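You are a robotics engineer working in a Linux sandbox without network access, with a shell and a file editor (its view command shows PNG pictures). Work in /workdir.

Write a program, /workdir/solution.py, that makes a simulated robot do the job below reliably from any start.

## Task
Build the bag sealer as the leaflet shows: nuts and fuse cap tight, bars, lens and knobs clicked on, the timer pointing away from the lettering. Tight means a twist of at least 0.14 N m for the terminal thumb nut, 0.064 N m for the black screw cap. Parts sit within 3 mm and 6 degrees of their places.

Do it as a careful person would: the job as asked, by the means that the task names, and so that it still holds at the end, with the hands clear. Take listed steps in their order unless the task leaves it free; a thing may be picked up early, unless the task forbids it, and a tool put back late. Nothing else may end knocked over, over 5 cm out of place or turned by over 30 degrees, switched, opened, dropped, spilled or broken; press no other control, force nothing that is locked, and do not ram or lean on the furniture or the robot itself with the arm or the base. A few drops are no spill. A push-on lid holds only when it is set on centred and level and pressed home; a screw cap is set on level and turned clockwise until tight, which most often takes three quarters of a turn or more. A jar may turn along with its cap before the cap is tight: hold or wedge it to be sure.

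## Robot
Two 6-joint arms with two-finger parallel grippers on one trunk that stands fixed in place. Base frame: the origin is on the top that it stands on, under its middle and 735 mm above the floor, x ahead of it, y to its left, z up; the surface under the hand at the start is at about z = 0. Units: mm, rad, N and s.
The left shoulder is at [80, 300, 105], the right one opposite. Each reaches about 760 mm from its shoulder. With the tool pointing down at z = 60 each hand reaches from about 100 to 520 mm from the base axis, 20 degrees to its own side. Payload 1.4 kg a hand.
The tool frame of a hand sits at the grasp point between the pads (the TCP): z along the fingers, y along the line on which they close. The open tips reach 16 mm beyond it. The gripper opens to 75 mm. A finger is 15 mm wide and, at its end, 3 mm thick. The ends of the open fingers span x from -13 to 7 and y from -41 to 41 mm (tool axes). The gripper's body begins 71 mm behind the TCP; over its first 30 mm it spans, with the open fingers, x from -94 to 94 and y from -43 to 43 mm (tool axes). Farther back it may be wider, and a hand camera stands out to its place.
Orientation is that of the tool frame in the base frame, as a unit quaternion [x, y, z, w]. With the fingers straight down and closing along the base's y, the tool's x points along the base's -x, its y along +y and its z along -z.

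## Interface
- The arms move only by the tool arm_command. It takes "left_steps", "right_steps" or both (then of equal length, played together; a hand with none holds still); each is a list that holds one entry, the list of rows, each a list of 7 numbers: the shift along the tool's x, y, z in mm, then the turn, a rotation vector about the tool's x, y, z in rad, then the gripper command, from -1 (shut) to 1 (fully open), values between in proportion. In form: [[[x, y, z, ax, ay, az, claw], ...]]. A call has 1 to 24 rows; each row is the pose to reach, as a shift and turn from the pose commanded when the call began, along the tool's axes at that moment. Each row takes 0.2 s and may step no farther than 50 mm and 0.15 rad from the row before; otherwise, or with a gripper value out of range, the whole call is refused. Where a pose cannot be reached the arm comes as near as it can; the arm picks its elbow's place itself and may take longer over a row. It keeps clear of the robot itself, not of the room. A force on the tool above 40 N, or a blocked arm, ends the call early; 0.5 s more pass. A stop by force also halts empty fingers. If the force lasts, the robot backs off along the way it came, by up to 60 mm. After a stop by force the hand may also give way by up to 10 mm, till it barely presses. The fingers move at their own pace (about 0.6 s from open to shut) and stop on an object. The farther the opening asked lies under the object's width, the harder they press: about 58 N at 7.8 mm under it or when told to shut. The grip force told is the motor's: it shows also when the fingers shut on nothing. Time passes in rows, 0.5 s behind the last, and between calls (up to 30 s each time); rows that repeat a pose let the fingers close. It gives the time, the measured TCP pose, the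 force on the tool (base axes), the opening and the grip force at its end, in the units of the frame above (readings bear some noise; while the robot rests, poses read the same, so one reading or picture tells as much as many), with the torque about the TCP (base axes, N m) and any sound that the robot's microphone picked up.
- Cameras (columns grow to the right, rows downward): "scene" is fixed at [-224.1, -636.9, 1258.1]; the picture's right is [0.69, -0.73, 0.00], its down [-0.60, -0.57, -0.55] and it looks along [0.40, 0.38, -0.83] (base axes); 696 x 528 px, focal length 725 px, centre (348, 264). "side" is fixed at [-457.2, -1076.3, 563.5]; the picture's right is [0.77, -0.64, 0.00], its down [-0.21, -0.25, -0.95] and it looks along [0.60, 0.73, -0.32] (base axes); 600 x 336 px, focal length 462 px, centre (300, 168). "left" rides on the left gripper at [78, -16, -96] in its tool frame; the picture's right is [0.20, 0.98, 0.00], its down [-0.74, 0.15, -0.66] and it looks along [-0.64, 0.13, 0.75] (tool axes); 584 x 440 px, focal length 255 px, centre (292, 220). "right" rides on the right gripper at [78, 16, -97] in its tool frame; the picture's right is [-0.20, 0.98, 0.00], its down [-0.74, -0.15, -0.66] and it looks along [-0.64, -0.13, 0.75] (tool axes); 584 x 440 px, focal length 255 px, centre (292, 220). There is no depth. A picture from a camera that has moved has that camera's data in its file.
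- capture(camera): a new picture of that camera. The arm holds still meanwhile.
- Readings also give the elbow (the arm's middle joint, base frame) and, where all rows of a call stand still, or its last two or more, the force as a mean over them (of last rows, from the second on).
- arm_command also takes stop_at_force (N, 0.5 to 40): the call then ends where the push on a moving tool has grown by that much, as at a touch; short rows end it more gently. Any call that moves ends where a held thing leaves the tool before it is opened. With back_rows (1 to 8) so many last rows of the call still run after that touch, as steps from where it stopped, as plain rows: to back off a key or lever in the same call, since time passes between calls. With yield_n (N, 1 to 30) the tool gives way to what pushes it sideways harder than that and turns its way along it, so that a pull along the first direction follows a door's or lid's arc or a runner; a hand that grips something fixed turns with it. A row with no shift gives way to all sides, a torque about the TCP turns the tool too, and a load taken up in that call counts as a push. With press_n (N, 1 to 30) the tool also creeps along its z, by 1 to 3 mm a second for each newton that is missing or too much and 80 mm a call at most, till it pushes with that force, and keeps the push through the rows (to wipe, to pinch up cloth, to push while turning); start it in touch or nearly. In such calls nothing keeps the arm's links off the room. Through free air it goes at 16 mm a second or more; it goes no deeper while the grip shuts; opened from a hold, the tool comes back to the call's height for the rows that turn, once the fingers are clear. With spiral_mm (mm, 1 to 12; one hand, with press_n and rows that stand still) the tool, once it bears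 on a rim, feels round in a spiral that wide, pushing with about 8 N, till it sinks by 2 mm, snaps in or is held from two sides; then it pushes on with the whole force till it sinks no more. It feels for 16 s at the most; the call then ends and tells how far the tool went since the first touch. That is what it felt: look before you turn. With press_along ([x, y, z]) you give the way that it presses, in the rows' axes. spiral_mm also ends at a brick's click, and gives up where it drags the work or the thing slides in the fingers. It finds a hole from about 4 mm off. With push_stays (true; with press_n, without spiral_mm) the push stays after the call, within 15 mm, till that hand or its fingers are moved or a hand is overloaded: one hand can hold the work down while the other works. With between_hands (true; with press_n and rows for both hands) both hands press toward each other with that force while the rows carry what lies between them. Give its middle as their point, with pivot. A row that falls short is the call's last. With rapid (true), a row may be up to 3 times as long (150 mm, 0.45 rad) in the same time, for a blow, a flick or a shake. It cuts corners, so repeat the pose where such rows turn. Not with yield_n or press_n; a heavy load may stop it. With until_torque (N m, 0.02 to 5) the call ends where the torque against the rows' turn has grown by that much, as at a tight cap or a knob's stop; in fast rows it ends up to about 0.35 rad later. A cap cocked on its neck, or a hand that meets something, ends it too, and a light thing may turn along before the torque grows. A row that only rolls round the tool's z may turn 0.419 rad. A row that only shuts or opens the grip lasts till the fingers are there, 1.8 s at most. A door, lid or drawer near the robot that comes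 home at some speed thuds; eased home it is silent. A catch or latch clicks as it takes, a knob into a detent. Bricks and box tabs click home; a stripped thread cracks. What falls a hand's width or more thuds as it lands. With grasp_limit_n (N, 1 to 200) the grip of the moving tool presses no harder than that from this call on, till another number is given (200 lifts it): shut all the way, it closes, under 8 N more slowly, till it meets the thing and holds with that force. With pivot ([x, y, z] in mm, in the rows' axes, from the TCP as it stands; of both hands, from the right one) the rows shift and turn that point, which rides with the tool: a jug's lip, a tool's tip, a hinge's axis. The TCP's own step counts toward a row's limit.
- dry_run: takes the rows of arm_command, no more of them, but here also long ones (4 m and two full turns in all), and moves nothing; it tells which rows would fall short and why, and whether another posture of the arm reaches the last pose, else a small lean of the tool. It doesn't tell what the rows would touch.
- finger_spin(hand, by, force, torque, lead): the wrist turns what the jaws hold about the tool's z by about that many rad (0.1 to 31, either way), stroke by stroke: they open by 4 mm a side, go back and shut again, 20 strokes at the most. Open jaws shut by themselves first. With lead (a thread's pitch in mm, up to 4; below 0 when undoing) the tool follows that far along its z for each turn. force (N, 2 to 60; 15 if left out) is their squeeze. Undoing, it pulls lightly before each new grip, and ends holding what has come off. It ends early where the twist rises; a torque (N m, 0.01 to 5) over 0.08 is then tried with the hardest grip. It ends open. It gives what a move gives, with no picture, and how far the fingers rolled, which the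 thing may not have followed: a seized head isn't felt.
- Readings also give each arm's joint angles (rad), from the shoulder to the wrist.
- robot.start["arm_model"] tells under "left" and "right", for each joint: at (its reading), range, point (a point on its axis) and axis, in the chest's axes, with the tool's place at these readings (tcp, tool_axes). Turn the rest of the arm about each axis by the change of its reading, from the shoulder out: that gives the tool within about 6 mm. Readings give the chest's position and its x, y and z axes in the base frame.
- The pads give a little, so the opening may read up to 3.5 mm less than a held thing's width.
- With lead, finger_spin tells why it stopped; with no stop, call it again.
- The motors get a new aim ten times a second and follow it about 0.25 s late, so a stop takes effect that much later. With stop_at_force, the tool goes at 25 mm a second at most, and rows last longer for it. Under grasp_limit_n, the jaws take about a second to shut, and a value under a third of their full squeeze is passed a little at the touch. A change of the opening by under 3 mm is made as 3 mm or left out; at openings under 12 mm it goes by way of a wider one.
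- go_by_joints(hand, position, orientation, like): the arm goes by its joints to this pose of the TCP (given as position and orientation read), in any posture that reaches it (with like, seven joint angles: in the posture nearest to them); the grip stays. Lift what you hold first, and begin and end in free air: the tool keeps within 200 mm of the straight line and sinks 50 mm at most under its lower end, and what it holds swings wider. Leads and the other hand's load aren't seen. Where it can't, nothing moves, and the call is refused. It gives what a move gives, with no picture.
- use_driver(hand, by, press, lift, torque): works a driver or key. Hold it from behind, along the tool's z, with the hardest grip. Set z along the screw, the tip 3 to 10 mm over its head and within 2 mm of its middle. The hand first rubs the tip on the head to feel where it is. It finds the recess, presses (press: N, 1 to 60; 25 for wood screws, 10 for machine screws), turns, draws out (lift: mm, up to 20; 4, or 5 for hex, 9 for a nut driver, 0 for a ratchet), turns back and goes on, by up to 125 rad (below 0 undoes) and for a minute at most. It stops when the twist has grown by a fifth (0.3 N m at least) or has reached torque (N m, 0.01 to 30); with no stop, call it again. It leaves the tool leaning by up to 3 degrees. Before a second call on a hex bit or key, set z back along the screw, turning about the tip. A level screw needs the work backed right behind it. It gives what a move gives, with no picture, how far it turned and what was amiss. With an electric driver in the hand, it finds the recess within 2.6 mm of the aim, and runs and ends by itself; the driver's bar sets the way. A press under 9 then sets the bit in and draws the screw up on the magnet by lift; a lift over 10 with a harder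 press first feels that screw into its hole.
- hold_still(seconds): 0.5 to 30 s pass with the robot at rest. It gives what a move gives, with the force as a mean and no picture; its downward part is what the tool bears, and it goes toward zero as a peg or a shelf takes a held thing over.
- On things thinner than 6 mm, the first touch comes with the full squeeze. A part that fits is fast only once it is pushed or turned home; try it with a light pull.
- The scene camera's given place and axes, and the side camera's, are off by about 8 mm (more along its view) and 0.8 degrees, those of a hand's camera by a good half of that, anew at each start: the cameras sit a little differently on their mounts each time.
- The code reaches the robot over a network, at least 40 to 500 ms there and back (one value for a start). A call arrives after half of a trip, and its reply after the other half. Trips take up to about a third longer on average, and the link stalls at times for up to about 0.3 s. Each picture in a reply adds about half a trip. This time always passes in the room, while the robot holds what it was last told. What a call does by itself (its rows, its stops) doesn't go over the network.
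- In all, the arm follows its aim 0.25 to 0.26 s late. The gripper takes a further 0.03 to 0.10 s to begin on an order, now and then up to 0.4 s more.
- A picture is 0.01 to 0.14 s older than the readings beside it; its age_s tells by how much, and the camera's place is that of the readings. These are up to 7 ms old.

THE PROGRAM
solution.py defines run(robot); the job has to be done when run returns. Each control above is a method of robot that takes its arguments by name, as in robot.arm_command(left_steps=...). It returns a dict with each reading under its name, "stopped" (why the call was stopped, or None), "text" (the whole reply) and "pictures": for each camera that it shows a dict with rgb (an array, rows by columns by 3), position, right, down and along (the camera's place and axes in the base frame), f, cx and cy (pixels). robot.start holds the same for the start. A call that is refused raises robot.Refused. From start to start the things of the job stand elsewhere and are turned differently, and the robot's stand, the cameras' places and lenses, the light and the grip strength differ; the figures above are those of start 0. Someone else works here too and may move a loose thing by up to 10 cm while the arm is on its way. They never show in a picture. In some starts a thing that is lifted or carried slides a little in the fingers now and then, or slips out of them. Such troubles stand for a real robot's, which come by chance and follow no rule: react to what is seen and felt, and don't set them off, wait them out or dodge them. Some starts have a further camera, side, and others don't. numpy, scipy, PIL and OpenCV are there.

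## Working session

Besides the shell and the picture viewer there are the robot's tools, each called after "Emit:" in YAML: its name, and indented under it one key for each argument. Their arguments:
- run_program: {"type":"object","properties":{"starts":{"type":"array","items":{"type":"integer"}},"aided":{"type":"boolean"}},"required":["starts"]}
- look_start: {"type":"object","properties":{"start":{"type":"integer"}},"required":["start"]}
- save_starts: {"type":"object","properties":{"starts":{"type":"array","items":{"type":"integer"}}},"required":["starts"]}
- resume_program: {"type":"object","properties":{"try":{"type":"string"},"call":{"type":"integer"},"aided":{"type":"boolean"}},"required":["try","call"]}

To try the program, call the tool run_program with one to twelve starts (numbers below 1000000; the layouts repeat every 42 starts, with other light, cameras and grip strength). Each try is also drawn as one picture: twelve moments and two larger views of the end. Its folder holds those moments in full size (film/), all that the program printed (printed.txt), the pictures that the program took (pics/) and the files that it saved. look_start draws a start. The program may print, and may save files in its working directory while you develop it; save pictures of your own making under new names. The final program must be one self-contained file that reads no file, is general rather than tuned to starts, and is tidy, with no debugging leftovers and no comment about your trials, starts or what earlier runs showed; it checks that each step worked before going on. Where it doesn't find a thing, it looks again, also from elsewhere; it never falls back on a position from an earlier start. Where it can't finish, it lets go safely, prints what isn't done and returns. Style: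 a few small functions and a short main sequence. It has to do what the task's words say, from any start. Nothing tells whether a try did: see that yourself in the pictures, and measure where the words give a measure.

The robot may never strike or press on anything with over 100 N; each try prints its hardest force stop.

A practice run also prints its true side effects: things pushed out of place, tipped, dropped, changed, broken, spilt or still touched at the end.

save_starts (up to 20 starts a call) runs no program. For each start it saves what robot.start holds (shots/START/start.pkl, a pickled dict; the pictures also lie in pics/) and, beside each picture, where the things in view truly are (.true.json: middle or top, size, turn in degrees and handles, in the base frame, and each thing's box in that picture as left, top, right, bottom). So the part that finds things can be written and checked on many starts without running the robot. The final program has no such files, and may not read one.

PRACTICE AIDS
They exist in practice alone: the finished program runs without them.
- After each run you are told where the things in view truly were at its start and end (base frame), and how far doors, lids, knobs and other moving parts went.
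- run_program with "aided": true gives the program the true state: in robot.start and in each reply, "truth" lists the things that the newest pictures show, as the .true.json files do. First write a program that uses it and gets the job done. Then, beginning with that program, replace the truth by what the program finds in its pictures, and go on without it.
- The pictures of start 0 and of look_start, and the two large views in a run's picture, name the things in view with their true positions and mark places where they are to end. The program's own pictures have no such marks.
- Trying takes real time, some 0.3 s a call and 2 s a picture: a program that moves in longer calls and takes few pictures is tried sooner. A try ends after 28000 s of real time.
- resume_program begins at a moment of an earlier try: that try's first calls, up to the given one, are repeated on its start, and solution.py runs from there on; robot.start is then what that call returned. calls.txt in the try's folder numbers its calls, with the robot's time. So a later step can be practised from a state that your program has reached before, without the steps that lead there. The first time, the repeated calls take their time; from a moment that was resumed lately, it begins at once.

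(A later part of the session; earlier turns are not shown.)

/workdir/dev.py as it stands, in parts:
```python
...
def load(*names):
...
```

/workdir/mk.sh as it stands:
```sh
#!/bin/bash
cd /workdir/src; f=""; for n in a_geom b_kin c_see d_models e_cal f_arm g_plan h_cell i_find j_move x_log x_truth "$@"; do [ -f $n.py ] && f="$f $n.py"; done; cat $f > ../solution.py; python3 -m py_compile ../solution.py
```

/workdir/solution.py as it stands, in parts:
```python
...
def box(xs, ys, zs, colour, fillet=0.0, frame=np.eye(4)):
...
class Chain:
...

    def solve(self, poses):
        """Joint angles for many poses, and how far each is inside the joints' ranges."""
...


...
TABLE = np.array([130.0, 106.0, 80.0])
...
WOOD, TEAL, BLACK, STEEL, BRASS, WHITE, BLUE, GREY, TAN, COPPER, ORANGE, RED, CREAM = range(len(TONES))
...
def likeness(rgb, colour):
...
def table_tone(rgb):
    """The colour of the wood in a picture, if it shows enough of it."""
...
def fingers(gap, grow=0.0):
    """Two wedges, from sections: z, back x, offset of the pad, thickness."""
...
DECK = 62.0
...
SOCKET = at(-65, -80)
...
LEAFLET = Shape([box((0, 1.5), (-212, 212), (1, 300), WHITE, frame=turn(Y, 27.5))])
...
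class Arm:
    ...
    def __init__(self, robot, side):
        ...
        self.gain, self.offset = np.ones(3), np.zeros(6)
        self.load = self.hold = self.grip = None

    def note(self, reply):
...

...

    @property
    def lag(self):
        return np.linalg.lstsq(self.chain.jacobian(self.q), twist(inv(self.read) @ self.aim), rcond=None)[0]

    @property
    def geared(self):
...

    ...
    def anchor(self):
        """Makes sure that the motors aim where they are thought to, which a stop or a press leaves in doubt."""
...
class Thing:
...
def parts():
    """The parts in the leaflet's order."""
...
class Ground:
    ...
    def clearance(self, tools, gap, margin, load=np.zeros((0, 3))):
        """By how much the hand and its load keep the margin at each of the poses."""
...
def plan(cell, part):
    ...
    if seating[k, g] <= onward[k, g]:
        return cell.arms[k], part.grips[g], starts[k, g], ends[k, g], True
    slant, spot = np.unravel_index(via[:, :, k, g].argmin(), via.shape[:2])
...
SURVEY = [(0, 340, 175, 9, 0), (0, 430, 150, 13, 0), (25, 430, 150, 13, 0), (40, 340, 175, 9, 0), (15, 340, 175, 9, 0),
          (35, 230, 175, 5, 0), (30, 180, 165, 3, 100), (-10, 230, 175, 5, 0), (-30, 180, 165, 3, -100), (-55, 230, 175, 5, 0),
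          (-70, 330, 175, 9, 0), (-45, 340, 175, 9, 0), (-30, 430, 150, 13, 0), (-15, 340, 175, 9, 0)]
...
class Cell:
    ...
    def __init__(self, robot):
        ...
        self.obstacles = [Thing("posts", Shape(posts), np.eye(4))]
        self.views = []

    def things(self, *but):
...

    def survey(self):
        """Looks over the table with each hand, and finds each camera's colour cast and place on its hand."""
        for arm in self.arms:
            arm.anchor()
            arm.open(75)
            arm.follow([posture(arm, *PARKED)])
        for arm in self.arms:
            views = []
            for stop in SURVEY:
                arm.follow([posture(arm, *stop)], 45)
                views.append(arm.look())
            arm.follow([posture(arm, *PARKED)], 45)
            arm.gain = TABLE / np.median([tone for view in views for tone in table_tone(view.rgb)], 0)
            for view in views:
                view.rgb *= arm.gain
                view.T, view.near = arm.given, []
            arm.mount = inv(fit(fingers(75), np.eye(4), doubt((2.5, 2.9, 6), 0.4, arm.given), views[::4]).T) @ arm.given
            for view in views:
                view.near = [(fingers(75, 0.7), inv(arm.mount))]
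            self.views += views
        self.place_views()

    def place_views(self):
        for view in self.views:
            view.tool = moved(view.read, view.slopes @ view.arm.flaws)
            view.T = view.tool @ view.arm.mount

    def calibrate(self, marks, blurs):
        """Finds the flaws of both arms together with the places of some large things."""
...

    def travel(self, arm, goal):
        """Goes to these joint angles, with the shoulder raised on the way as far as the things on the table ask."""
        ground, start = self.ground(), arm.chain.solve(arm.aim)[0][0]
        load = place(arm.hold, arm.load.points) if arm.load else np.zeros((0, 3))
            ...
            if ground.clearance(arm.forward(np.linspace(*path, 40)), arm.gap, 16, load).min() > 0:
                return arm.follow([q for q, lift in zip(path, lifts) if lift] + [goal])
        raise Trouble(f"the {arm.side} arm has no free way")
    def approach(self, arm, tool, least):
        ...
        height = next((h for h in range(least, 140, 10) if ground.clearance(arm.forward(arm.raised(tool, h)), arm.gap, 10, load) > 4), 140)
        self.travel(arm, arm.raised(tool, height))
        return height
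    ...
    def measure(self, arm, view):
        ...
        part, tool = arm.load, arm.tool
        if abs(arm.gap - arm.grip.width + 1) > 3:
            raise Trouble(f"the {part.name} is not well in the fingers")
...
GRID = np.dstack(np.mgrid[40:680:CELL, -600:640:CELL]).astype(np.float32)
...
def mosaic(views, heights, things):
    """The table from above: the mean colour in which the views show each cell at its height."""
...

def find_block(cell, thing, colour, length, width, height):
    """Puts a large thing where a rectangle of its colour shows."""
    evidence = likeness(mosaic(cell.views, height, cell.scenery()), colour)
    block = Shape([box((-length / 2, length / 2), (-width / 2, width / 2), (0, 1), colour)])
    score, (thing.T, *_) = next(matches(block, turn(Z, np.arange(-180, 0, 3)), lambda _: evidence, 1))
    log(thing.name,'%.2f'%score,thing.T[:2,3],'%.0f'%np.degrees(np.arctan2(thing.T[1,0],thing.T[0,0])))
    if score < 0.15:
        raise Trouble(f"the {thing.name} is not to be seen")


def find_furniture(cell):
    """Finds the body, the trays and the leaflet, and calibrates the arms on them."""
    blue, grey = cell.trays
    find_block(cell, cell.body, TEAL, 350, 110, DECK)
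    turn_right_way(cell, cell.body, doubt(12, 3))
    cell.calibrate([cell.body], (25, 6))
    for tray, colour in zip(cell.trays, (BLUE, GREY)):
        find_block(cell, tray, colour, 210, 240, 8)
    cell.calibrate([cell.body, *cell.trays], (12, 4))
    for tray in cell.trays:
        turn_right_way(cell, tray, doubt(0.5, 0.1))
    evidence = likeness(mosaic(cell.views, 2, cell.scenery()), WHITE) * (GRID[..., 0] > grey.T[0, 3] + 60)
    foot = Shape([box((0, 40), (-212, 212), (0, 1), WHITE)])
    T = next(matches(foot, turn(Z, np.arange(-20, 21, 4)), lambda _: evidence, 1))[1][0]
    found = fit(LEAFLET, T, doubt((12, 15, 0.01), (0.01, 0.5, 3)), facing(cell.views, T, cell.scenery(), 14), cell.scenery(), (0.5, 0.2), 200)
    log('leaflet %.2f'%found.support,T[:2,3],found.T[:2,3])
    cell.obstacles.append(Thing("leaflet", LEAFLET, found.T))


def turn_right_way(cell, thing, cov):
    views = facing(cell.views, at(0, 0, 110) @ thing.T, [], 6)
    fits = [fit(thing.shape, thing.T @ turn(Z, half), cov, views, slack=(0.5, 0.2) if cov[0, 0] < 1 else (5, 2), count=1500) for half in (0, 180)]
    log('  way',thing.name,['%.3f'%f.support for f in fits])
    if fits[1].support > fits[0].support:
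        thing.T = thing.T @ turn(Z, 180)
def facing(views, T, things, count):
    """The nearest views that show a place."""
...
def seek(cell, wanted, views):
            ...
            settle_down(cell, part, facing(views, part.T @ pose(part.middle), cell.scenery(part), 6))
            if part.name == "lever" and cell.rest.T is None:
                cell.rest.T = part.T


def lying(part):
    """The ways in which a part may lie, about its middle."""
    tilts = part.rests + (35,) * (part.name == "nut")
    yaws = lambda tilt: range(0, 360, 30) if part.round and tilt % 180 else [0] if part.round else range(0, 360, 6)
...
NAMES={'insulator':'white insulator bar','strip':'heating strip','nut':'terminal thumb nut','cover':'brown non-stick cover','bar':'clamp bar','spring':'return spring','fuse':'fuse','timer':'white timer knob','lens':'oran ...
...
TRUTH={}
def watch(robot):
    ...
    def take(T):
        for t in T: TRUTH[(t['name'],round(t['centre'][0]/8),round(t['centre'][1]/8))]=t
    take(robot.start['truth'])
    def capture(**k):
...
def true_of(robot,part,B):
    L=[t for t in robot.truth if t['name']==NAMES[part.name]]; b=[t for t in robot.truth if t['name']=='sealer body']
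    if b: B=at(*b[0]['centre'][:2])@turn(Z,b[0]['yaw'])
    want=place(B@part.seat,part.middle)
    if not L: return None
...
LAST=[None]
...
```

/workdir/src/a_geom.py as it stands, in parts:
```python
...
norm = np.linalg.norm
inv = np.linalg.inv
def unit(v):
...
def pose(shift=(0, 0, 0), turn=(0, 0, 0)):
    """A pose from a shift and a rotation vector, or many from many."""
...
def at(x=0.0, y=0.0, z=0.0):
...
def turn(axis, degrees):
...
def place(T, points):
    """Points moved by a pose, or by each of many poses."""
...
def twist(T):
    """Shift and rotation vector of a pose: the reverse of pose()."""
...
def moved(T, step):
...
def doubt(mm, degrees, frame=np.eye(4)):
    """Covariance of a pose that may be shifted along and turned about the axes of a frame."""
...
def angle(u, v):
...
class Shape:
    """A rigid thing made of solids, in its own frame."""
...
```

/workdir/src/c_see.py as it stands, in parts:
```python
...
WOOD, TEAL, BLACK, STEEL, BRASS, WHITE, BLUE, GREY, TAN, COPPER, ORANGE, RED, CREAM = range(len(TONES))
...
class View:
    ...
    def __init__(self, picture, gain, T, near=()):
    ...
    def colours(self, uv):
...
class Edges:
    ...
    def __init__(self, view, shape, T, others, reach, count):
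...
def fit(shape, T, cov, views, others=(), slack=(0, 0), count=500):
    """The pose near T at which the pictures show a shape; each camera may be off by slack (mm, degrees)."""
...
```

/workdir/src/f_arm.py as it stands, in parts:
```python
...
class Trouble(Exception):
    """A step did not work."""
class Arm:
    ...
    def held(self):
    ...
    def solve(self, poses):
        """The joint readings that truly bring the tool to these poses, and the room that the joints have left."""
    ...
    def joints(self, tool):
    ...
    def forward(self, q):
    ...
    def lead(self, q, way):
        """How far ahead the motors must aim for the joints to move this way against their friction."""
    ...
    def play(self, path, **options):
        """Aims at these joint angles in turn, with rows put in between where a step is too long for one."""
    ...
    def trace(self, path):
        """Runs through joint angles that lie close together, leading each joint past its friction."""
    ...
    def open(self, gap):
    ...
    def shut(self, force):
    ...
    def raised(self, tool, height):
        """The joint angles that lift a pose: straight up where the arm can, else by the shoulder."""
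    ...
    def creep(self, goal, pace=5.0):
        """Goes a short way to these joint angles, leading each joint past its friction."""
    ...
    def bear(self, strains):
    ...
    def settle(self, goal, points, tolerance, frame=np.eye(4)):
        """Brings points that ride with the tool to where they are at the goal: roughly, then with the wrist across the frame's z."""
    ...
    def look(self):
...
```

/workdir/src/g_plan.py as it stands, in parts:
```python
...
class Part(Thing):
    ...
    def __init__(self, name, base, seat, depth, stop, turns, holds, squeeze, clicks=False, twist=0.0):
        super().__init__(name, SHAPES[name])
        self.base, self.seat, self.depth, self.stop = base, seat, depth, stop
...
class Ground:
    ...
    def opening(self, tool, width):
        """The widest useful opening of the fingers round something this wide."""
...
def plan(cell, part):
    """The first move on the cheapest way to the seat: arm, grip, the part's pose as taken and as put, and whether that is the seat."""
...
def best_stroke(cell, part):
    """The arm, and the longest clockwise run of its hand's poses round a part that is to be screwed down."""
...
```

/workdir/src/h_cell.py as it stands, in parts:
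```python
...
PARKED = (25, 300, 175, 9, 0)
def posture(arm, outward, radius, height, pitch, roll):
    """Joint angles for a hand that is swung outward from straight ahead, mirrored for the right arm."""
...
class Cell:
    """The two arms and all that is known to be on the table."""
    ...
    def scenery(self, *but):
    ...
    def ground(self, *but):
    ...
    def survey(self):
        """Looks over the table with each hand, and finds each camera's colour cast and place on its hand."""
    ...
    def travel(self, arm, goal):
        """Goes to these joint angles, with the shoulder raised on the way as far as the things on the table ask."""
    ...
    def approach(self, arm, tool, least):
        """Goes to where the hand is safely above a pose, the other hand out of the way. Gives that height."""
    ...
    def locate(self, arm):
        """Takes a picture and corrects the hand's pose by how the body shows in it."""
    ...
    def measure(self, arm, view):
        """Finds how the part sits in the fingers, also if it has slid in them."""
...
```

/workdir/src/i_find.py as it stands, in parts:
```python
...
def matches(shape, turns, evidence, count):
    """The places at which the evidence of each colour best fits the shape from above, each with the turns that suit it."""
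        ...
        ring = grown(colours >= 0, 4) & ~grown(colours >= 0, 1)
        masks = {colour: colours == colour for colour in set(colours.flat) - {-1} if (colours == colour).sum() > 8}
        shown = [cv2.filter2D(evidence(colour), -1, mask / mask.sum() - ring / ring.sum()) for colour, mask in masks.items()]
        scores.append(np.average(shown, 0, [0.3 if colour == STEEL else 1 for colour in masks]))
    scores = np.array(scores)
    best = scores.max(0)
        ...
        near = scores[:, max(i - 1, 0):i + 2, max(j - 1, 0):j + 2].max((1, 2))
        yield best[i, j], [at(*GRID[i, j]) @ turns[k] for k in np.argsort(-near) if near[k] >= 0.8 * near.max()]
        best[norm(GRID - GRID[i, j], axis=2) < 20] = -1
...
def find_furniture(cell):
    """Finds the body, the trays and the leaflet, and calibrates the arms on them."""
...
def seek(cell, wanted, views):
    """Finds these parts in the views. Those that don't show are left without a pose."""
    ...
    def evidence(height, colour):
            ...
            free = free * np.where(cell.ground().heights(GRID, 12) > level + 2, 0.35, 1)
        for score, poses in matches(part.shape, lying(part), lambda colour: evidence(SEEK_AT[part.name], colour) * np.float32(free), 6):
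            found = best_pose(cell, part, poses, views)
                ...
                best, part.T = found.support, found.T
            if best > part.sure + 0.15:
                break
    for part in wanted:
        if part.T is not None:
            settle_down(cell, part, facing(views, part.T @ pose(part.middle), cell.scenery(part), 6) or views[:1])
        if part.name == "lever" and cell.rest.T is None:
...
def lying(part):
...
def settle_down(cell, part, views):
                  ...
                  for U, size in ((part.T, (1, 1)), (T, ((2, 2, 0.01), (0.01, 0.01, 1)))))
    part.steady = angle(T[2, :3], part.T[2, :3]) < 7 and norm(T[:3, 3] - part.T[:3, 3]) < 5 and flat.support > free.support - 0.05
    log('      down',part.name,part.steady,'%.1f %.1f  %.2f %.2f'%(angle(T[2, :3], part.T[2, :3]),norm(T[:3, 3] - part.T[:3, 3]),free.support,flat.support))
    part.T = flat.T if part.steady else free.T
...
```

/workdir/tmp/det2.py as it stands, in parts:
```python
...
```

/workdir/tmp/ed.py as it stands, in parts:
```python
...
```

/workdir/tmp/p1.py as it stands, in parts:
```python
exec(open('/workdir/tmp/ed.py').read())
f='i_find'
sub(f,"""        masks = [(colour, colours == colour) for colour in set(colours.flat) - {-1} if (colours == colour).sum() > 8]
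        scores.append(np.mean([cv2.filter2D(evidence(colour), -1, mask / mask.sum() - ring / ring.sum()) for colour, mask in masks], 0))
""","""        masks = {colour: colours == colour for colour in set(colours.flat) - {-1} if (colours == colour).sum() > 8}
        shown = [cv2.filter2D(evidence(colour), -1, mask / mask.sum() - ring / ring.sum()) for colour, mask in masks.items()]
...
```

```bash
cd /workdir && cat > tmp/p2.py <<'E'
exec(open('/workdir/tmp/ed.py').read())
f='i_find'
sub(f,"""        masks = {colour: colours == colour for colour in set(colours.flat) - {-1} if (colours == colour).sum() > 8}
        shown = [cv2.filter2D(evidence(colour), -1, mask / mask.sum() - ring / ring.sum()) for colour, mask in masks.items()]
        scores.append(np.average(shown, 0, [0.3 if colour == STEEL else 1 for colour in masks]))
""","""        masks = [(colour, colours == colour) for colour in set(colours.flat) - {-1} if (colours == colour).sum() > 8]
        scores.append(np.mean([cv2.filter2D(evidence(colour), -1, mask / mask.sum() - ring / ring.sum()) for colour, mask in masks], 0))
""")
sub(f,"if near[k] >= 0.8 * near.max()]","if near[k] >= 0.8 * near.max() or k == 0]")
sub(f,"matches(part.shape, lying(part)","matches(part.outline, lying(part)")
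sub('g_plan',"super().__init__(name, SHAPES[name])",'super().__init__(name, SHAPES[name], outline=Shape(SHAPES[name].solids[:1]) if name == "pin" else None)')
sub(f,"""    part.steady = angle(T[2, :3], part.T[2, :3]) < 7 and norm(T[:3, 3] - part.T[:3, 3]) < 5 and flat.support > free.support - 0.05
""","""    lean, shift = angle(T[2, :3], part.T[2, :3]), norm(place(T, part.middle) - centre)
    part.steady = shift < 6 and lean < 22 and flat.support > free.support - (0.2 if lean < 3 else 0.07 if part.name != "pin" else 0.02)
""")
E
python3 tmp/p2.py; (python3 tmp/det2.py 1 2 3 7 > tmp/o1.txt 2>&1 &) ; python3 tmp/det2.py 9 10 12 16 > tmp/o2.txt 2>&1; sleep 15; cat tmp/o1.txt tmp/o2.txt | grep -E "START|RES|Error|TIME|down.*False|CLOSE True" | cut -c1-160 | head -120
```

```text
START 1
      down pin False 14.0 2.9  0.64 0.57
TIME 1 40.82538342475891
CLOSE True [0.69 0.66]
START 2
      down nut False 25.3 3.6  0.73 0.58
TIME 2 42.75073528289795
CLOSE True [0.78 0.75]
START 3
      down nut False 42.1 5.2  0.61 0.51
TIME 3 43.102051734924316
RES timer [-0.63 -0.82  0.12] tilt 0/0 dyaw 8
START 7
      down nut False 24.7 4.3  0.75 0.59
TIME 7 35.79977774620056
START 9
      down pin False 11.0 3.1  0.65 0.52
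TIME 9 37.685529470443726
START 10
      down nut False 26.1 4.0  0.70 0.49
TIME 10 35.70226073265076
RES nut [ 7.1  -0.31 -0.16] tilt 26/28 dyaw -107
RES lens [-4.05 -5.13  0.28] tilt 0/180 dyaw -136
CLOSE True [0.73 0.74]
START 12
TIME 12 42.138214349746704
RES pin [-0.24 -1.79 -6.23] tilt 0/0 dyaw 1
START 16
TIME 16 41.36861801147461
```

```bash
cd /workdir
cat > src/j_move.py <<'E'


# ---------------------------------------------------------------- taking a part and laying it down

def clamped(part, grip, hold):
    """How a part that lies between the open fingers will sit once they have shut on it."""
    rolls = part.round and abs(grip.tool[2, 1]) < 0.5
    axis, contact = hold[:3, :3] @ (Z if rolls else grip.tool[:3, 1]), place(hold, grip.contact)
    return pose(contact * [1, 0, 1], np.cross(axis, unit(axis * [1, 0, 1]) if rolls else Y)) @ pose(-contact) @ hold


def reach_for(cell, arm, part, grip):
    """Comes down round a part step by step, looking at it after each. False if it proves to lie the other way round."""
    known, views, lean = part.T, [], 0.5 if part.steady else 4
    arm.open(cell.ground(part).opening(known @ grip.tool, grip.width))
    top = cell.approach(arm, known @ grip.tool, 40)
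    cov = doubt((3, 3, 2), (lean, lean, 4 if part.round else 1.5), inv(known) @ pose(place(known, part.middle)))
    if len(part.symmetries) > 2:
        cov[5] = cov[:, 5] = 0
    for height in [*range(top, 30, -25), 14, 0]:
        goal = arm.raised(part.T @ grip.tool, height)
        arm.creep(goal)
        if height < 30:
            arm.settle(arm.forward(goal), place(inv(grip.tool), part.ends(0) / 3 + grip.contact), 1.2)
        views.append(arm.look())
        found = fit(part.shape, known, cov, views, cell.scenery(part), (0.3, 0.1), 300)
        part.T = moved(known, found.steps[-1])
        log('    see h%d'%height,np.array(found.supports)*100, twist(inv(known)@part.T)*DEG, 'miss', twist(inv(arm.tool)@part.T@grip.tool)*DEG)
        snap(views[-1],[(part.shape,part.T)],'p_'+part.name)
        if found.support < 0.6 * part.sure:
            raise Trouble(f"the {part.name} is not where it was")
        if height == 14 and turn_round(part, views):
            arm.creep(arm.raised(arm.tool, 30))
            return False
    return True


def pick(cell, arm, part, grip):
    """Grips the part that lies between the fingers, lifts it and looks how it sits."""
    arm.hold = arm.taken = clamped(part, grip, inv(arm.tool) @ part.T)
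    arm.grip, arm.source = grip, part.T
    arm.shut(part.squeeze)
    log('  gap', arm.gap, 'width', grip.width, arm.reply[arm.side+'_grasp_force'])
    if not arm.holds:
        arm.open(grip.width + 10)
        raise Trouble(f"the fingers did not shut on the {part.name} alone")
    arm.load, part.T = part, None
    arm.creep(arm.raised(arm.tool, 25))
    cell.measure(arm, arm.look())


def release(cell, arm):
    part, tool = arm.load, arm.tool
    part.T, part.steady, arm.load = arm.held, False, None
    arm.open(min(cell.ground(part).opening(tool, arm.grip.width), arm.grip.width + 12))
    arm.creep(arm.raised(tool @ at(0, 0, -8), 20))


def set_down(cell, arm, T):
    """Lays the held part down in about this pose, which may be a little aslant, and lets it go."""
    part, tool = arm.load, T @ arm.grip.tool
    floor = place(laid_flat(cell, part, T), part.points)[:, 2].min()
    top = cell.approach(arm, tool, 25)
    cell.measure(arm, arm.look())
    tool = at(0, 0, floor - place(tool @ arm.hold, part.points)[:, 2].min()) @ tool
    for height in (*range(top, 10, -20), 3, -2):
        arm.creep(arm.raised(tool, height), 3)
    release(cell, arm)
    part.T = laid_flat(cell, part, part.T)


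# ---------------------------------------------------------------- putting a part in its place

PECKS = [(0, 0), (0, 0), (0.7, 0), (-0.7, 0), (0, 0.7), (0, -0.7)]


def heights(arm, seat):
    """How far the ends of the held part still are from a seat, along the way in."""
    return place(inv(seat) @ arm.held, arm.load.ends(0))[:, 2]


def before(arm, entry, distance):
    """The joint angles that hold the part this far before its entry; from above, those that differ in the shoulder alone."""
    if entry[2, 2] > 0.9:
        return (arm.swung if distance < 10 else arm.raised)(entry @ inv(arm.hold), distance)
    return arm.raised(entry @ at(0, 0, min(distance, 8)) @ inv(arm.hold), max(distance - 8, 0))


def take_bearings(cell, arm):
    """Looks where the hand is, how the part sits in it, and how the thing stands that is to take the part."""
    view, base = cell.locate(arm), arm.load.base
    cell.measure(arm, view)
    if base is not cell.body:
        others = cell.scenery(base) + [(arm.load.shape, arm.held)]
        base.T = fit(base.shape, base.T, doubt((0.5, 0.5, 0.3), (0.7, 1, 0.4)), [view], others, count=800).T
        log('    base',twist(inv(base.goal)@base.T)*DEG)


def line_up(cell, arm, offset):
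    """Brings the part to 5 mm before its entry, till the picture shows it there."""
    part = arm.load
    for _ in range(5):
        take_bearings(cell, arm)
        entry = part.goal @ at(*offset, part.depth)
        goal, points = arm.forward(before(arm, entry, 5)), place(arm.hold, part.ends(part.points[:, 2].min()))
        miss = (place(goal, points) - place(arm.tool, points)) @ entry[:3, :3]
        log('  miss', miss.ravel(), 'tilt %.1f'%angle(goal[:3,2],arm.tool[:3,2]), 't', arm.reply['t'])
        if norm(miss[:, :2], axis=1).max() < 0.55 and abs(miss[:, 2]).max() < 2.8:
            return
        arm.settle(goal, points, 0.4, entry)


def lower(arm, height):
    """Lowers the hand by the shoulder alone, so that friction keeps the other joints where they are."""
    aim, q = arm.chain.solve(np.array([arm.aim, arm.read]))[0]
    drops = np.minimum(np.arange(2, height + 4, 2), height) / norm(arm.read[:2, 3] - arm.chain.points[0, :2])
    path = np.tile(aim, (len(drops), 1))
    path[:, 1] = q[1] + arm.lead(q, -UP)[1] + drops
    arm.play(path)


def wiggle(arm, way):
    """Pushes lightly and rocks the wrist round, to free a part that has caught."""
    push, around = arm.strain(4 * way), np.arange(16) * np.pi / 4
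    rocking = np.outer(np.cos(around), [0, 0, 0, 1, 0, 0]) + np.outer(np.sin(around), [0, 0, 0, 0, 1, 1])
    arm.bear(np.vstack([push + rocking * (arm.lead(arm.q, np.ones(6)) + 0.008), push, push]))


def slide_in(arm, seat):
    """Feeds the part toward its seat, to its stop or till it will go no farther."""
    part, wiggles = arm.load, 2
    while (left := heights(arm, seat).mean() - part.stop) > 0.8:
        step = min(left + 2, 6)
        arm.creep(arm.joints(seat @ at(0, 0, part.stop + left - step) @ inv(arm.hold)), 2.5)
        state(arm,seat,'  slid')
        if left - (heights(arm, seat).mean() - part.stop) < 0.3 * step:
            if left < 2.5 or not wiggles:
                return
            wiggles -= 1
            wiggle(arm, -seat[:3, 2])
            state(arm,seat,'  wiggled')


def insert(cell, arm):
    """Brings the held part over its seat and slides it in; where it catches, draws back and aims anew."""
    part = arm.load
    upright, entry = part.goal[2, 2] > 0.9, part.goal @ at(0, 0, part.depth)
    top = cell.approach(arm, entry @ at(0, 0, 0 if upright else 8) @ inv(arm.hold), 25)
    take_bearings(cell, arm)
    for distance in (*range(top, 15, -20), 6):
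        arm.creep(before(arm, entry, distance))
    for offset in PECKS:
        line_up(cell, arm, offset)
        seat = part.goal @ at(*offset)
        state(arm,seat,'  lined')
        if upright:
            lower(arm, heights(arm, seat).mean() - part.depth + 3)
            state(arm,seat,'  lowered')
        slide_in(arm, seat)
        take_bearings(cell, arm)
        state(arm,part.goal,'  looked')
        truth_log(cell,arm,part)
        if heights(arm, part.goal).max() < part.stop + 2.6:
            return
        draw_out(arm)
    raise Trouble(f"the {part.name} does not go in")


def draw_out(arm):
    """Takes the held part back along its way in, to before its entry."""
    part = arm.load
    for height in np.r_[heights(arm, part.goal).mean() + 12:part.depth:12, part.depth + 7]:
        arm.creep(arm.joints(part.goal @ at(0, 0, height) @ inv(arm.hold)))


def push_home(arm):
    """Pushes the part harder and harder till it snaps on."""
    way, arm.sounds = -arm.held[:3, 2], ""
    with contextlib.suppress(Trouble):
        for force in range(10, 39, 4):
            strain = arm.strain(force * way)
            arm.bear(np.array([(arm.lag + strain) / 2, strain, strain, strain]))
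            state(arm,arm.load.goal,'  push %d'%force)
            if "snap" in arm.sounds or "click" in arm.sounds:
                break
    for share in (0.5, 0, 0):
        arm.bear(np.array([share * arm.lag] * 2))
    state(arm,arm.load.goal,'  relaxed')
    return "snap" in arm.sounds or "click" in arm.sounds


def push_on_lever(cell, arm):
    """Follows the lever down with the knob till it bears, pushes the knob home there, and lets the lever up again."""
    hinge, start = cell.body.T @ HINGE, arm.tool
    swings = hinge @ turn(Y, np.arange(0, 16, 1.5)) @ inv(hinge)
    for k, swing in enumerate(swings):
        arm.creep(arm.joints(swing @ start))
        log('  swing',k*1.5,(arm.tool-swing@start)[:3,3],arm.reply[arm.side+'_wrist_force'])
        if (arm.tool - swing @ start)[2, 3] > 11:
            break
    truth_log(cell,arm,arm.load)
    snapped = push_home(arm)
    seated = arm.load.goal @ inv(arm.hold) if snapped else start
    for swing in swings[max(k - 3, 0)::-1]:
        arm.creep(arm.joints(swing @ seated))
    return snapped


def inspect(cell, arm, part):
    """Looks where a part lies that has been let go."""
    view, frame = cell.locate(arm), pose(part.middle)
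    seat = part.goal @ at(0, 0, part.stop * bool(part.twist))
    exact, loose = (fit(part.shape, T, doubt(mm, degrees, frame), [view], cell.scenery(part), count=500)
                    for T, mm, degrees in ((seat, (0.7, 0.7, 0.4), 1), (part.T, (2.5, 2.5, 2), 3)))
    part.T = loose.T if loose.support > exact.support + 0.06 else exact.T
    log('  inspect %.2f %.2f'%(exact.support,loose.support),twist(inv(part.goal)@exact.T)*DEG,twist(inv(part.goal)@loose.T)*DEG)
    snap(view,[(part.shape,part.T)],'r_'+part.name)
    truth_log(cell,arm,part)
    if max(exact.support, loose.support) < 0.6 * part.sure:
        raise Trouble(f"the {part.name} is not where it was let go")


def in_place(part):
    """Whether a part is known to lie at its seat, or on its thread."""
    if part.T is None:
        return False
    ends = part.ends(part.middle[2])
    for T in inv(part.goal) @ part.T @ part.symmetries:
        miss = place(T, ends) - ends
        pointed = len(part.symmetries) > 1 or angle(T[:3, 1], Y) < 5
        if pointed and T[2, 2] > 0.99 and norm(miss[:, :2], axis=1).max() < 2.4 and miss[:, 2].mean() < 2.4 + part.stop * bool(part.twist):
            return True
    return False


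# ---------------------------------------------------------------- screwing

def tighten(cell, part):
    """Turns a nut or cap clockwise, stroke by stroke, with a grip that slips once it is tight."""
    arm, grip, tools = best_stroke(cell, part)
    log('stroke',arm.side,len(tools)*7.5,'lean %.0f'%angle(tools[0,:3,2],-Z))
    arm.open(grip.width + 12)
    top = cell.approach(arm, tools[0], 25)
    cell.locate(arm)
    for height in (*range(top, 10, -20), 0):
        arm.creep(arm.raised(tools[0], height))
    cell.locate(arm)
    path = arm.solve(tools)[0]
    for force in dev_forces(cell,arm,part):
        arm.settle(tools[0], place(inv(grip.tool), [grip.contact]), 1.5)
        arm.shut(force)
        arm.trace(path + arm.strain(-2 * Z))
        r=arm.reply; log('  stroke',force,'gap',arm.gap,r[arm.side+'_grasp_force'],'torque',r[arm.side+'_wrist_torque'],'F',r[arm.side+'_wrist_force'],'lag',arm.lag*1000,'t',r['t'])
        arm.open(grip.width + 12)
        arm.trace(path[::-1])
    arm.creep(arm.raised(arm.tool, 25))
E
cat > src/k_main.py <<'E'


# ---------------------------------------------------------------- the job

def look_round(cell):
    """Finds the furniture and all parts that are not yet mounted."""
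    cell.survey()
    find_furniture(cell)
    for part in cell.parts:
        if part.done:
            part.T = part.goal
    seek(cell, [part for part in cell.parts if not part.done], cell.views)
    dev_report(cell)


def let_go(cell):
    """Puts back what a hand still holds, and lifts both hands."""
    for arm in cell.arms:
        with contextlib.suppress(Trouble):
            if arm.load and arm.holds:
                if norm((arm.held - arm.load.goal)[:3, 3]) < arm.load.depth + 4:
                    draw_out(arm)
                set_down(cell, arm, arm.source)
        with contextlib.suppress(Trouble):
            if arm.claw < -0.99:
                arm.load = None
                arm.open(arm.gap + 12)
            arm.creep(arm.raised(arm.tool, 30))


def move(cell, part):
    """One move of a part: into its place, or to where it can be gripped better."""
    arm, grip, part.T, goal, final = plan(cell, part)
    if not reach_for(cell, arm, part, grip):
        return
    pick(cell, arm, part, grip)
    if not final:
        set_down(cell, arm, goal)
        truth_log(cell,arm,part)
        return
    part.seat = inv(part.base.T) @ goal
    insert(cell, arm)
    snapped = part.clicks and (push_home(arm) if part.base is cell.body else push_on_lever(cell, arm))
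    release(cell, arm)
    inspect(cell, arm, part)
    if snapped and not in_place(part):
        log('  SNAPPED BUT NOT IN PLACE')
        part.T = part.goal


def mount(cell, part):
    """Gets one part into its place and fast; after any trouble, looks round anew and goes on from what is there."""
    for _ in range(6):
        try:
            if part.T is None:
                look_round(cell)
            if part.T is None:
                raise Trouble(f"the {part.name} is not to be seen")
            for _ in range(7):
                if not in_place(part):
                    move(cell, part)
            if in_place(part):
                if part.twist:
                    tighten(cell, part)
                part.done, part.T = True, part.goal
                return
        except Trouble as trouble:
            log('TROUBLE',trouble)
            let_go(cell)
            part.T = None
    raise Trouble(f"the {part.name} could not be mounted")


def run(robot):
    watch(robot)
    cell = Cell(robot)
    try:
        for part in cell.parts:
            log('==',part.name,'t',max(a.reply['t'] for a in cell.arms),'cpu %.0f'%time.process_time())
            mount(cell, part)
    except (Trouble, robot.Refused) as trouble:
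        print(f"Stopped, as {trouble}. Not done:", ", ".join(part.name for part in cell.parts if not part.done))
        let_go(cell)
    for arm in cell.arms:
        with contextlib.suppress(Trouble):
            cell.travel(arm, posture(arm, *PARKED))
    log('end t',max(a.reply['t'] for a in cell.arms),'cpu',time.process_time())
E
```

```text
(no output)
```

```bash
cd /workdir && cat > tmp/p3.py <<'E'
exec(open('/workdir/tmp/ed.py').read())
sub('g_plan',"starts[k, g], ends[k, g], True","starts[k, g], part.goal @ inv(home[0]) @ ends[k, g], True")
sub('f_arm',"""        self.load = self.hold = self.grip = None
""","""        self.load = self.grip = self.source = self.hold = self.taken = None
""")
sub('f_arm',"""    def solve(self, poses):""","""    @property
    def holds(self):
        return abs(self.gap - self.grip.width + 1) < 2.8

    def solve(self, poses):""")
sub('h_cell',"if abs(arm.gap - arm.grip.width + 1) > 3:","if not arm.holds:")
sub('h_cell',"        self.views = []\n","        self.views, self.surveys, self.known = [], 0, False\n")
cut('h_cell',"    def survey(self):","    def place_views",'''    def survey(self):
        """Looks over the table with each hand, each time from other places, and finds each camera's colour cast and place."""
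        ground, shift, self.views = self.ground(), [8 * np.sin(2 * self.surveys), 0, 0, 0, 0], []
        self.surveys += 1
        for arm in self.arms:
            arm.anchor()
            self.travel(arm, posture(arm, *PARKED))
            arm.open(75)
        for arm in self.arms:
            views = []
            for stop in SURVEY:
                choices = posture(arm, *np.add(stop, shift)) + np.outer(np.arange(0, 0.6, 0.05), UP)
                self.travel(arm, choices[np.argmax(ground.clearance(arm.forward(choices), 75, 20) > 0)], ground)
                views.append(arm.look())
            self.travel(arm, posture(arm, *PARKED), ground)
            gain = TABLE / np.median([tone for view in views for tone in table_tone(view.rgb)], 0)
            arm.gain = arm.gain * gain
            for view in views:
                view.rgb *= gain
                view.T, view.near = arm.given, []
            arm.mount = inv(fit(fingers(75), np.eye(4), doubt((2.5, 2.9, 6), 0.4, arm.given), views[::4]).T) @ arm.given
            for view in views:
                view.near = [(fingers(75, 0.7), inv(arm.mount))]
            self.views += views
        self.place_views()

''')
sub('h_cell',"def travel(self, arm, goal):","def travel(self, arm, goal, ground=None):")
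sub('h_cell',"ground, start = self.ground(), arm.chain.solve(arm.aim)[0][0]","ground, start = ground or self.ground(), arm.chain.solve(arm.aim)[0][0]")
sub('h_cell',"if lift] + [goal])","if lift] + [goal], 30 if arm.load else 45)")
sub('h_cell',"self.travel(arm, arm.raised(tool, height))","self.travel(arm, arm.raised(tool, height), ground)")
f='i_find'
cut(f,"def find_block(","def turn_right_way",'''def find_block(cell, thing, colour, length, width, height):
    """Puts a large thing where a rectangle of its colour shows, facing as it did."""
    evidence = likeness(mosaic(cell.views, height, [] if thing is cell.body else [(cell.body.shape, cell.body.T)]), colour)
    block = Shape([box((-length / 2, length / 2), (-width / 2, width / 2), (0, 1), colour)])
    score, (T, *_) = next(matches(block, turn(Z, np.arange(-180, 0, 3)), lambda _: evidence, 1))
    log(thing.name,'%.2f'%score,T[:2,3],'%.0f'%np.degrees(np.arctan2(T[1,0],T[0,0])))
    if score < 0.15:
        raise Trouble(f"the {thing.name} is not to be seen")
    thing.T = T if thing.T is None or T[:3, 0] @ thing.T[:3, 0] > 0 else T @ turn(Z, 180)


def find_furniture(cell):
    """Finds the body, the trays and the leaflet, and calibrates the arms on them."""
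    body, bare = cell.body, not cell.parts[0].done
    find_block(cell, body, TEAL, 350, 110, DECK)
    if bare:
        turn_right_way(cell, body, doubt(12, 3))
    cell.calibrate([body], (25, 6))
    for tray, colour in zip(cell.trays, (BLUE, GREY)):
        find_block(cell, tray, colour, 210, 240, 8)
    cell.calibrate([body, *cell.trays], (12, 4))
    if bare:
        for tray in cell.trays:
            turn_right_way(cell, tray, doubt(0.5, 0.1))
    scenery = cell.scenery(*cell.parts)
    evidence = likeness(mosaic(cell.views, 2, scenery), WHITE) * (GRID[..., 0] > cell.trays[1].T[0, 3] + 60)
    foot = Shape([box((0, 40), (-212, 212), (0, 1), WHITE)])
    T = next(matches(foot, turn(Z, np.arange(-20, 21, 4)), lambda _: evidence, 1))[1][0]
    found = fit(LEAFLET, T, doubt((12, 15, 0.01), (0.01, 0.5, 3)), facing(cell.views, T, scenery, 14), scenery, (0.5, 0.2), 200)
    log('leaflet %.2f'%found.support,T[:2,3],found.T[:2,3])
    cell.obstacles[1:] = [Thing("leaflet", LEAFLET, found.T)]


''')
sub(f,"""            if best > part.sure + 0.15:
                break
""","""            if best > part.sure + 0.15:
                break
        if part.name == "lever" and cell.rest.T is None:
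            cell.rest.T = part.T
""")
sub(f,"""        if part.name == "lever" and cell.rest.T is None:
            cell.rest.T = part.T


def lying""","""

def lying""")
f='k_main'
sub(f,"""        if part.done:
            part.T = part.goal
    seek(cell, [part for part in cell.parts if not part.done], cell.views)
""","""        if part.done:
            part.T = part.goal
        elif part.name == "fuse" and part.T is None:
            part.T = cell.trays[1].T @ SOCKET @ at(0, 0, 6)
    seek(cell, [part for part in cell.parts if not part.done], cell.views)
    cell.known = True
""")
sub(f,"""            if part.T is None:
                look_round(cell)
            if part.T is None:
                raise""","""            if not cell.known or part.T is None:
                look_round(cell)
            if part.T is None:
                raise""")
sub(f,"""            let_go(cell)
            part.T = None
""","""            let_go(cell)
            cell.known = False
""")
sub('x_truth',"want=place(B@part.seat,part.middle)","want=place(B@inv(B0)@part.goal,part.middle)")
sub('x_truth',"    if b: B=at","    B0=B\n    if b: B=at")
cut('x_truth',"HIST=[]",None,'''def dev_forces(cell,arm,part):
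    H=[]
    for k in range(24):
        truth_log(cell,arm,part); H.append(LAST[0])
        if k>3 and None not in H[-3:] and abs(H[-1][2]-H[-3][2])<10: break
        yield 30 if part.twist>.1 else 15
    for f in ((45,58) if part.twist>.1 else (30,58)):
        yield f
        truth_log(cell,arm,part)
def dev_report(cell):
    T=list(TRUTH.values()); TRUTH.clear()
    for p in cell.parts:
        L=[t for t in T if t['name']==NAMES[p.name]]
        if p.done or not L: continue
        if p.T is None: log('RES',p.name,'NOT FOUND',[t['centre'] for t in L]); continue
        m=place(p.T,p.middle); t=min(L,key=lambda t:norm(t['centre']-m)); log('RES',p.name,m,m-t['centre'],'tilt %.0f/%d'%(angle(p.T[:3,2],Z),t['tilt']),p.steady)
''')
sub('x_truth',"take(robot.start['truth'])","robot.truth=[]; take(robot.start.get('truth',[]))")
E
python3 tmp/p3.py; sed -i 's/j_move x_log/j_move k_main x_log/' mk.sh; ./mk.sh; python3 -m pyflakes solution.py 2>/dev/null | head; cat tmp/offline.py; cat lg.sh
```

```text
import sys,time; sys.path.insert(0,'/workdir'); sys.path.insert(0,'/workdir/tmp')
from dev import *
from lay import things as truth_of
def log(*a): print(*a)
globals().update(load('a_geom','b_kin','c_see','d_models','e_cal','f_arm','g_plan','x_truth'))
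np.set_printoptions(suppress=True,linewidth=200,precision=2)
class FakeRobot:
    def __init__(s,n): s.start=pickle.load(open(f'/workdir/shots/{n}/start.pkl','rb'))
#!/bin/bash
# lg.sh run start from-pattern nlines [exclude]
grep -v ">> stops so far: [0-9]* \[" /workdir/runs/$1_start$2/log.txt | sed -n "/$3/,\$p" | grep -vE "${5:-XXXX}" | sed -E 's/array|np.float64//g; s/ +/ /g; s/\[ /[/g; s/-0\. /0 /g; s/\. / /g' | head -${4:-40} | cut -c1-170Traceback (most recent call last):
  File "/workdir/tmp/p3.py", line 118, in <module>
    cut('x_truth',"HIST=[]",None,'''def dev_forces(cell,arm,part):
    ~~~^^^^^^^^^^^^^^^^^^^^^^^^^^^^^^^^^^^^^^^^^^^^^^^^^^^^^^^^^^^
        H=[]
        ^^^^
    ...<13 lines>...
            m=place(p.T,p.middle); t=min(L,key=lambda t:norm(t['centre']-m)); log('RES',p.name,m,m-t['centre'],'tilt %.0f/%d'%(angle(p.T[:3,2],Z),t['tilt']),p.steady)
            ^^^^^^^^^^^^^^^^^^^^^^^^^^^^^^^^^^^^^^^^^^^^^^^^^^^^^^^^^^^^^^^^^^^^^^^^^^^^^^^^^^^^^^^^^^^^^^^^^^^^^^^^^^^^^^^^^^^^^^^^^^^^^^^^^^^^^^^^^^^^^^^^^^^^^^^^^^
    ''')
    ^^^^
  File "<string>", line 5, in cut
ValueError: substring not found
```

```bash
cd /workdir && tail -5 src/x_truth.py; python3 - <<'E'
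s=open('/workdir/tmp/p3.py').read()
i=s.index("cut('x_truth',\"HIST=[]\"")
t=s[i:].replace("cut('x_truth',\"HIST=[]\",None,'''","open('/workdir/src/x_truth.py','a').write('''LAST=[None]\n")
exec(open('/workdir/tmp/ed.py').read()); exec(t)
E
./mk.sh; python3 - <<'E'
import ast,builtins
src=open('/workdir/solution.py').read(); t=ast.parse(src)
names=set(dir(builtins))
for n in ast.walk(t):
    if isinstance(n,(ast.FunctionDef,ast.ClassDef)): names.add(n.name)
    if isinstance(n,ast.Name) and isinstance(n.ctx,ast.Store): names.add(n.id)
    if isinstance(n,ast.arg): names.add(n.arg)
    if isinstance(n,(ast.Import,ast.ImportFrom)): names|={(a.asname or a.name).split('.')[0] for a in n.names}
    if isinstance(n,ast.ExceptHandler) and n.name: names.add(n.name)
print({n.id for n in ast.walk(t) if isinstance(n,ast.Name) and n.id not in names})
E
```

```text
    if not L: return None
    t=min(L,key=lambda t:norm(t['centre']-want)); return (t['centre']-want)@B[:3,:3],t['tilt'],(t['yaw']-np.degrees(np.arctan2(B[1,0],B[0,0]))+180)%360-180
def truth_log(cell,arm,part):
    arm.robot.capture(camera=arm.side); LAST[0]=r=true_of(arm.robot,part,cell.body.T); log('  TRUE',part.name,r)
LAST=[None]
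set()
```

Emit:
run_program:
  starts: [0,1,2,3]
  aided: true

```text
start 0: the program ran to its end; ended at 4583 s after 2930 calls; force stops 0; side effects: none; picture: runs/023_start0/film.png
truly, at the start (base frame, mm): sealer body middle [277.0, -54.0, 53.0], turned -83.0 degrees; white insulator bar middle [352.0, 306.0, 14.0], turned -88.0 degrees; heating strip middle [406.0, 308.0, 17.0], turned -88.0 degrees; brown non-stick cover middle [458.0, 309.0, 16.0], turned -88.0 degrees; return spring middle [175.0, 240.0, 21.0], turned 144.0 degrees; sealer arm middle [443.0, 8.0, 31.0], turned -93.0 degrees; red hinge pin middle [310.0, -449.0, 15.0], turned -159.0 degrees; terminal thumb nut middle [236.0, 310.0, 7.0], turned -8.0 degrees; terminal thumb nut middle [470.0, 391.0, 13.0], turned -90.0 degrees; clamp bar middle [405.0, -320.0, 21.0], turned -90.0 degrees; clamp bar middle [453.0, -320.0, 21.0], turned -90.0 degrees; black push knob middle [422.0, -417.0, 23.0], turned -30.0 degrees; black screw cap middle [371.0, -481.0, 11.0], turned -85.0 degrees; orange lamp lens middle [294.0, -335.0, 14.0], turned -166.0 degrees; white timer knob middle [292.0, -382.0, 15.0], turned 78.0 degrees; sealer parts tray middle [374.0, 307.0, 9.0], turned -88.0 degrees
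truly, at the end (base frame, mm): sealer body middle [277.0, -54.0, 53.0], turned -83.0 degrees; white insulator bar middle [296.0, -120.0, 70.0], turned 97.0 degrees; heating strip middle [297.0, -120.0, 80.0], turned 97.0 degrees; brown non-stick cover middle [297.0, -122.0, 72.0], turned 97.0 degrees; return spring middle [283.0, -5.0, 83.0], turned 60.0 degrees; sealer arm middle [443.0, 8.0, 31.0], turned -93.0 degrees; red hinge pin middle [311.0, -449.0, 15.0], turned -160.0 degrees; terminal thumb nut middle [306.0, -202.0, 89.0], turned -65.0 degrees; terminal thumb nut middle [287.0, -39.0, 89.0], turned 153.0 degrees; clamp bar middle [278.0, -123.0, 79.0], turned -83.0 degrees; clamp bar middle [315.0, -118.0, 79.0], turned -83.0 degrees; black push knob middle [423.0, -417.0, 23.0], turned -30.0 degrees; black screw cap middle [178.0, -328.0, 11.0], turned 149.0 degrees; orange lamp lens middle [239.0, -71.0, 70.0], turned -100.0 degrees; white timer knob middle [233.0, 39.0, 73.0], turned -83.0 degrees; sealer fittings tray middle [366.0, -355.0, 9.0], turned -90.0 degrees
Stopped, as the cap could not be mounted. Not done: cap, lever, pin, knob

start 1: the program ran to its end; ended at 2345 s after 1443 calls; force stops 0; side effects: none; picture: runs/023_start1/film.png
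truly, at the start (base frame, mm): sealer body middle [238.0, 60.0, 53.0], turned -115.0 degrees; white insulator bar middle [343.0, 398.0, 14.0], turned -91.0 degrees; heating strip middle [397.0, 396.0, 17.0], turned -91.0 degrees; brown non-stick cover middle [449.0, 395.0, 16.0], turned -91.0 degrees; return spring middle [259.0, 378.0, 27.0], turned -177.0 degrees; sealer arm middle [421.0, 110.0, 31.0], turned -81.0 degrees; red hinge pin middle [365.0, -349.0, 15.0], turned -7.0 degrees; terminal thumb nut middle [470.0, 314.0, 13.0], turned 84.0 degrees; terminal thumb nut middle [269.0, 491.0, 13.0], turned -137.0 degrees; clamp bar middle [405.0, -220.0, 21.0], turned -90.0 degrees; clamp bar middle [453.0, -220.0, 21.0], turned -90.0 degrees; black push knob middle [440.0, -315.0, 23.0], turned -90.0 degrees; black screw cap middle [218.0, -200.0, 12.0], turned 180.0 degrees; orange lamp lens middle [288.0, -333.0, 14.0], turned -27.0 degrees; white timer knob middle [344.0, -189.0, 15.0], turned -135.0 degrees; sealer fittings tray middle [365.0, -255.0, 9.0], turned -90.0 degrees
truly, at the end (base frame, mm): sealer body middle [238.0, 60.0, 53.0], turned -115.0 degrees; white insulator bar middle [220.0, -6.0, 70.0], turned 65.0 degrees; brown non-stick cover middle [220.0, -8.0, 72.0], turned 65.0 degrees; sealer arm middle [261.0, 80.0, 118.0], turned -115.0 degrees; red hinge pin middle [305.0, 195.0, 92.0], turned -116.0 degrees; clamp bar middle [203.0, 2.0, 79.0], turned -115.0 degrees; clamp bar middle [237.0, -14.0, 79.0], turned -115.0 degrees; black push knob middle [205.0, -38.0, 162.0], turned 5.0 degrees; black screw cap middle [221.0, 112.0, 83.0], turned 80.0 degrees; orange lamp lens middle [196.0, 67.0, 72.0], turned 142.0 degrees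; white timer knob middle [250.0, 163.0, 73.0], turned -113.0 degrees; sealer parts tray middle [365.0, 397.0, 9.0], turned -91.0 degrees; sealer fittings tray middle [370.0, -256.0, 9.0], turned -91.0 degrees; arm rest middle [420.0, 120.0, 10.0], turned -81.0 degrees; yellow t-shirt middle [199.0, 786.0, 35.0], its own corners (two of the hem, then the upper outer ends) [[223.0, 726.0, 1.0], [176.0, 777.0, 1.0], [210.0, 892.0, 1.0], [238.0, 811.0, 1.0]], the middle of its top edge [220.0, 802.0, 77.0], 17% lying open; bag sealer leaflet middle [615.0, 124.0, 133.0], turned -89.0 degrees

start 2: the program ran to its end; ended at 2813 s after 1630 calls; force stops 0; side effects: none; picture: runs/023_start2/film.png
truly, at the start (base frame, mm): sealer body middle [270.0, -28.0, 53.0], turned -93.0 degrees; white insulator bar middle [343.0, 285.0, 14.0], turned -90.0 degrees; heating strip middle [397.0, 285.0, 17.0], turned -90.0 degrees; brown non-stick cover middle [449.0, 285.0, 16.0], turned -90.0 degrees; return spring middle [259.0, 236.0, 27.0], turned 100.0 degrees; sealer arm middle [428.0, -22.0, 31.0], turned -89.0 degrees; red hinge pin middle [363.0, -437.0, 15.0], turned -116.0 degrees; terminal thumb nut middle [267.0, 357.0, 13.0], turned 134.0 degrees; terminal thumb nut middle [494.0, 363.0, 9.0], turned 100.0 degrees; clamp bar middle [405.0, -320.0, 21.0], turned -90.0 degrees; clamp bar middle [358.0, -323.0, 13.0], turned 63.0 degrees; black push knob middle [469.0, -411.0, 23.0], turned -92.0 degrees; black screw cap middle [441.0, -300.0, 18.0], turned -24.0 degrees; orange lamp lens middle [360.0, -241.0, 8.0], turned 9.0 degrees; white timer knob middle [294.0, -441.0, 15.0], turned 80.0 degrees; sealer parts tray middle [365.0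, 285.0, 9.0], turned -90.0 degrees
truly, at the end (base frame, mm): sealer body middle [270.0, -28.0, 53.0], turned -92.0 degrees; white insulator bar middle [279.0, -96.0, 70.0], turned -92.0 degrees; heating strip middle [279.0, -96.0, 80.0], turned -92.0 degrees; brown non-stick cover middle [279.0, -95.0, 72.0], turned -92.0 degrees; return spring middle [284.0, 20.0, 83.0], turned 79.0 degrees; sealer arm middle [428.0, -22.0, 31.0], turned -89.0 degrees; red hinge pin middle [364.0, -438.0, 15.0], turned -116.0 degrees; terminal thumb nut middle [276.0, -178.0, 89.0], turned 86.0 degrees; terminal thumb nut middle [283.0, -14.0, 89.0], turned 20.0 degrees; clamp bar middle [298.0, -97.0, 79.0], turned -92.0 degrees; clamp bar middle [261.0, -95.0, 79.0], turned 87.0 degrees; black push knob middle [469.0, -411.0, 23.0], turned -92.0 degrees; black screw cap middle [443.0, -302.0, 18.0], turned -31.0 degrees; orange lamp lens middle [113.0, -12.0, 8.0], turned 118.0 degrees; white timer knob middle [242.0, 72.0, 73.0], turned -103.0 degrees; sealer fittings tray middle [365.0, -355.0, 9.0], turned -90.0 degrees
Stopped, as the lens could not be mounted. Not done: lens, cap, lever, pin, knob

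start 3: the program ran to its end; ended at 2446 s after 1482 calls; force stops 0; side effects: none; picture: runs/023_start3/film.png
truly, at the start (base frame, mm): sealer body middle [315.0, 116.0, 53.0], turned -94.0 degrees; white insulator bar middle [343.0, 435.0, 14.0], turned -90.0 degrees; heating strip middle [397.0, 435.0, 17.0], turned -90.0 degrees; brown non-stick cover middle [449.0, 435.0, 16.0], turned -90.0 degrees; return spring middle [139.0, 406.0, 21.0], turned -42.0 degrees; sealer arm middle [438.0, 95.0, 31.0], turned -95.0 degrees; red hinge pin middle [280.0, -247.0, 15.0], turned 120.0 degrees; fuse middle [285.0, -140.0, 22.0], turned -90.0 degrees; terminal thumb nut middle [228.0, 509.0, 7.0], turned -61.0 degrees; terminal thumb nut middle [341.0, 551.0, 9.0], turned -168.0 degrees; clamp bar middle [392.0, -184.0, 13.0], turned 92.0 degrees; clamp bar middle [453.0, -170.0, 21.0], turned -90.0 degrees; black push knob middle [431.0, -278.0, 23.0], turned 92.0 degrees; black screw cap middle [297.0, -185.0, 18.0], turned -122.0 degrees; orange lamp lens middle [285.0, -293.0, 14.0], turned 176.0 degrees; white timer knob middle [340.0, -121.0, 15.0], turned 155.0 degrees
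truly, at the end (base frame, mm): sealer body middle [315.0, 116.0, 53.0], turned -94.0 degrees; white insulator bar middle [322.0, 48.0, 70.0], turned 86.0 degrees; heating strip middle [322.0, 47.0, 80.0], turned 86.0 degrees; brown non-stick cover middle [322.0, 47.0, 72.0], turned 86.0 degrees; return spring middle [331.0, 163.0, 83.0], turned -63.0 degrees; sealer arm middle [438.0, 95.0, 31.0], turned -95.0 degrees; red hinge pin middle [280.0, -247.0, 15.0], turned 120.0 degrees; fuse middle [281.0, 158.0, 78.0], turned -63.0 degrees; terminal thumb nut middle [328.0, 129.0, 89.0], turned -153.0 degrees; terminal thumb nut middle [316.0, -34.0, 89.0], turned -11.0 degrees; clamp bar middle [303.0, 49.0, 79.0], turned 86.0 degrees; clamp bar middle [341.0, 46.0, 79.0], turned -94.0 degrees; black push knob middle [431.0, -278.0, 23.0], turned 92.0 degrees; black screw cap middle [295.0, -183.0, 18.0], turned 146.0 degrees; orange lamp lens middle [249.0, 122.0, 9.0], turned -30.0 degrees; white timer knob middle [289.0, 216.0, 73.0], turned -104.0 degrees
Stopped, as the lens could not be mounted. Not done: lens, cap, lever, pin, knob
```

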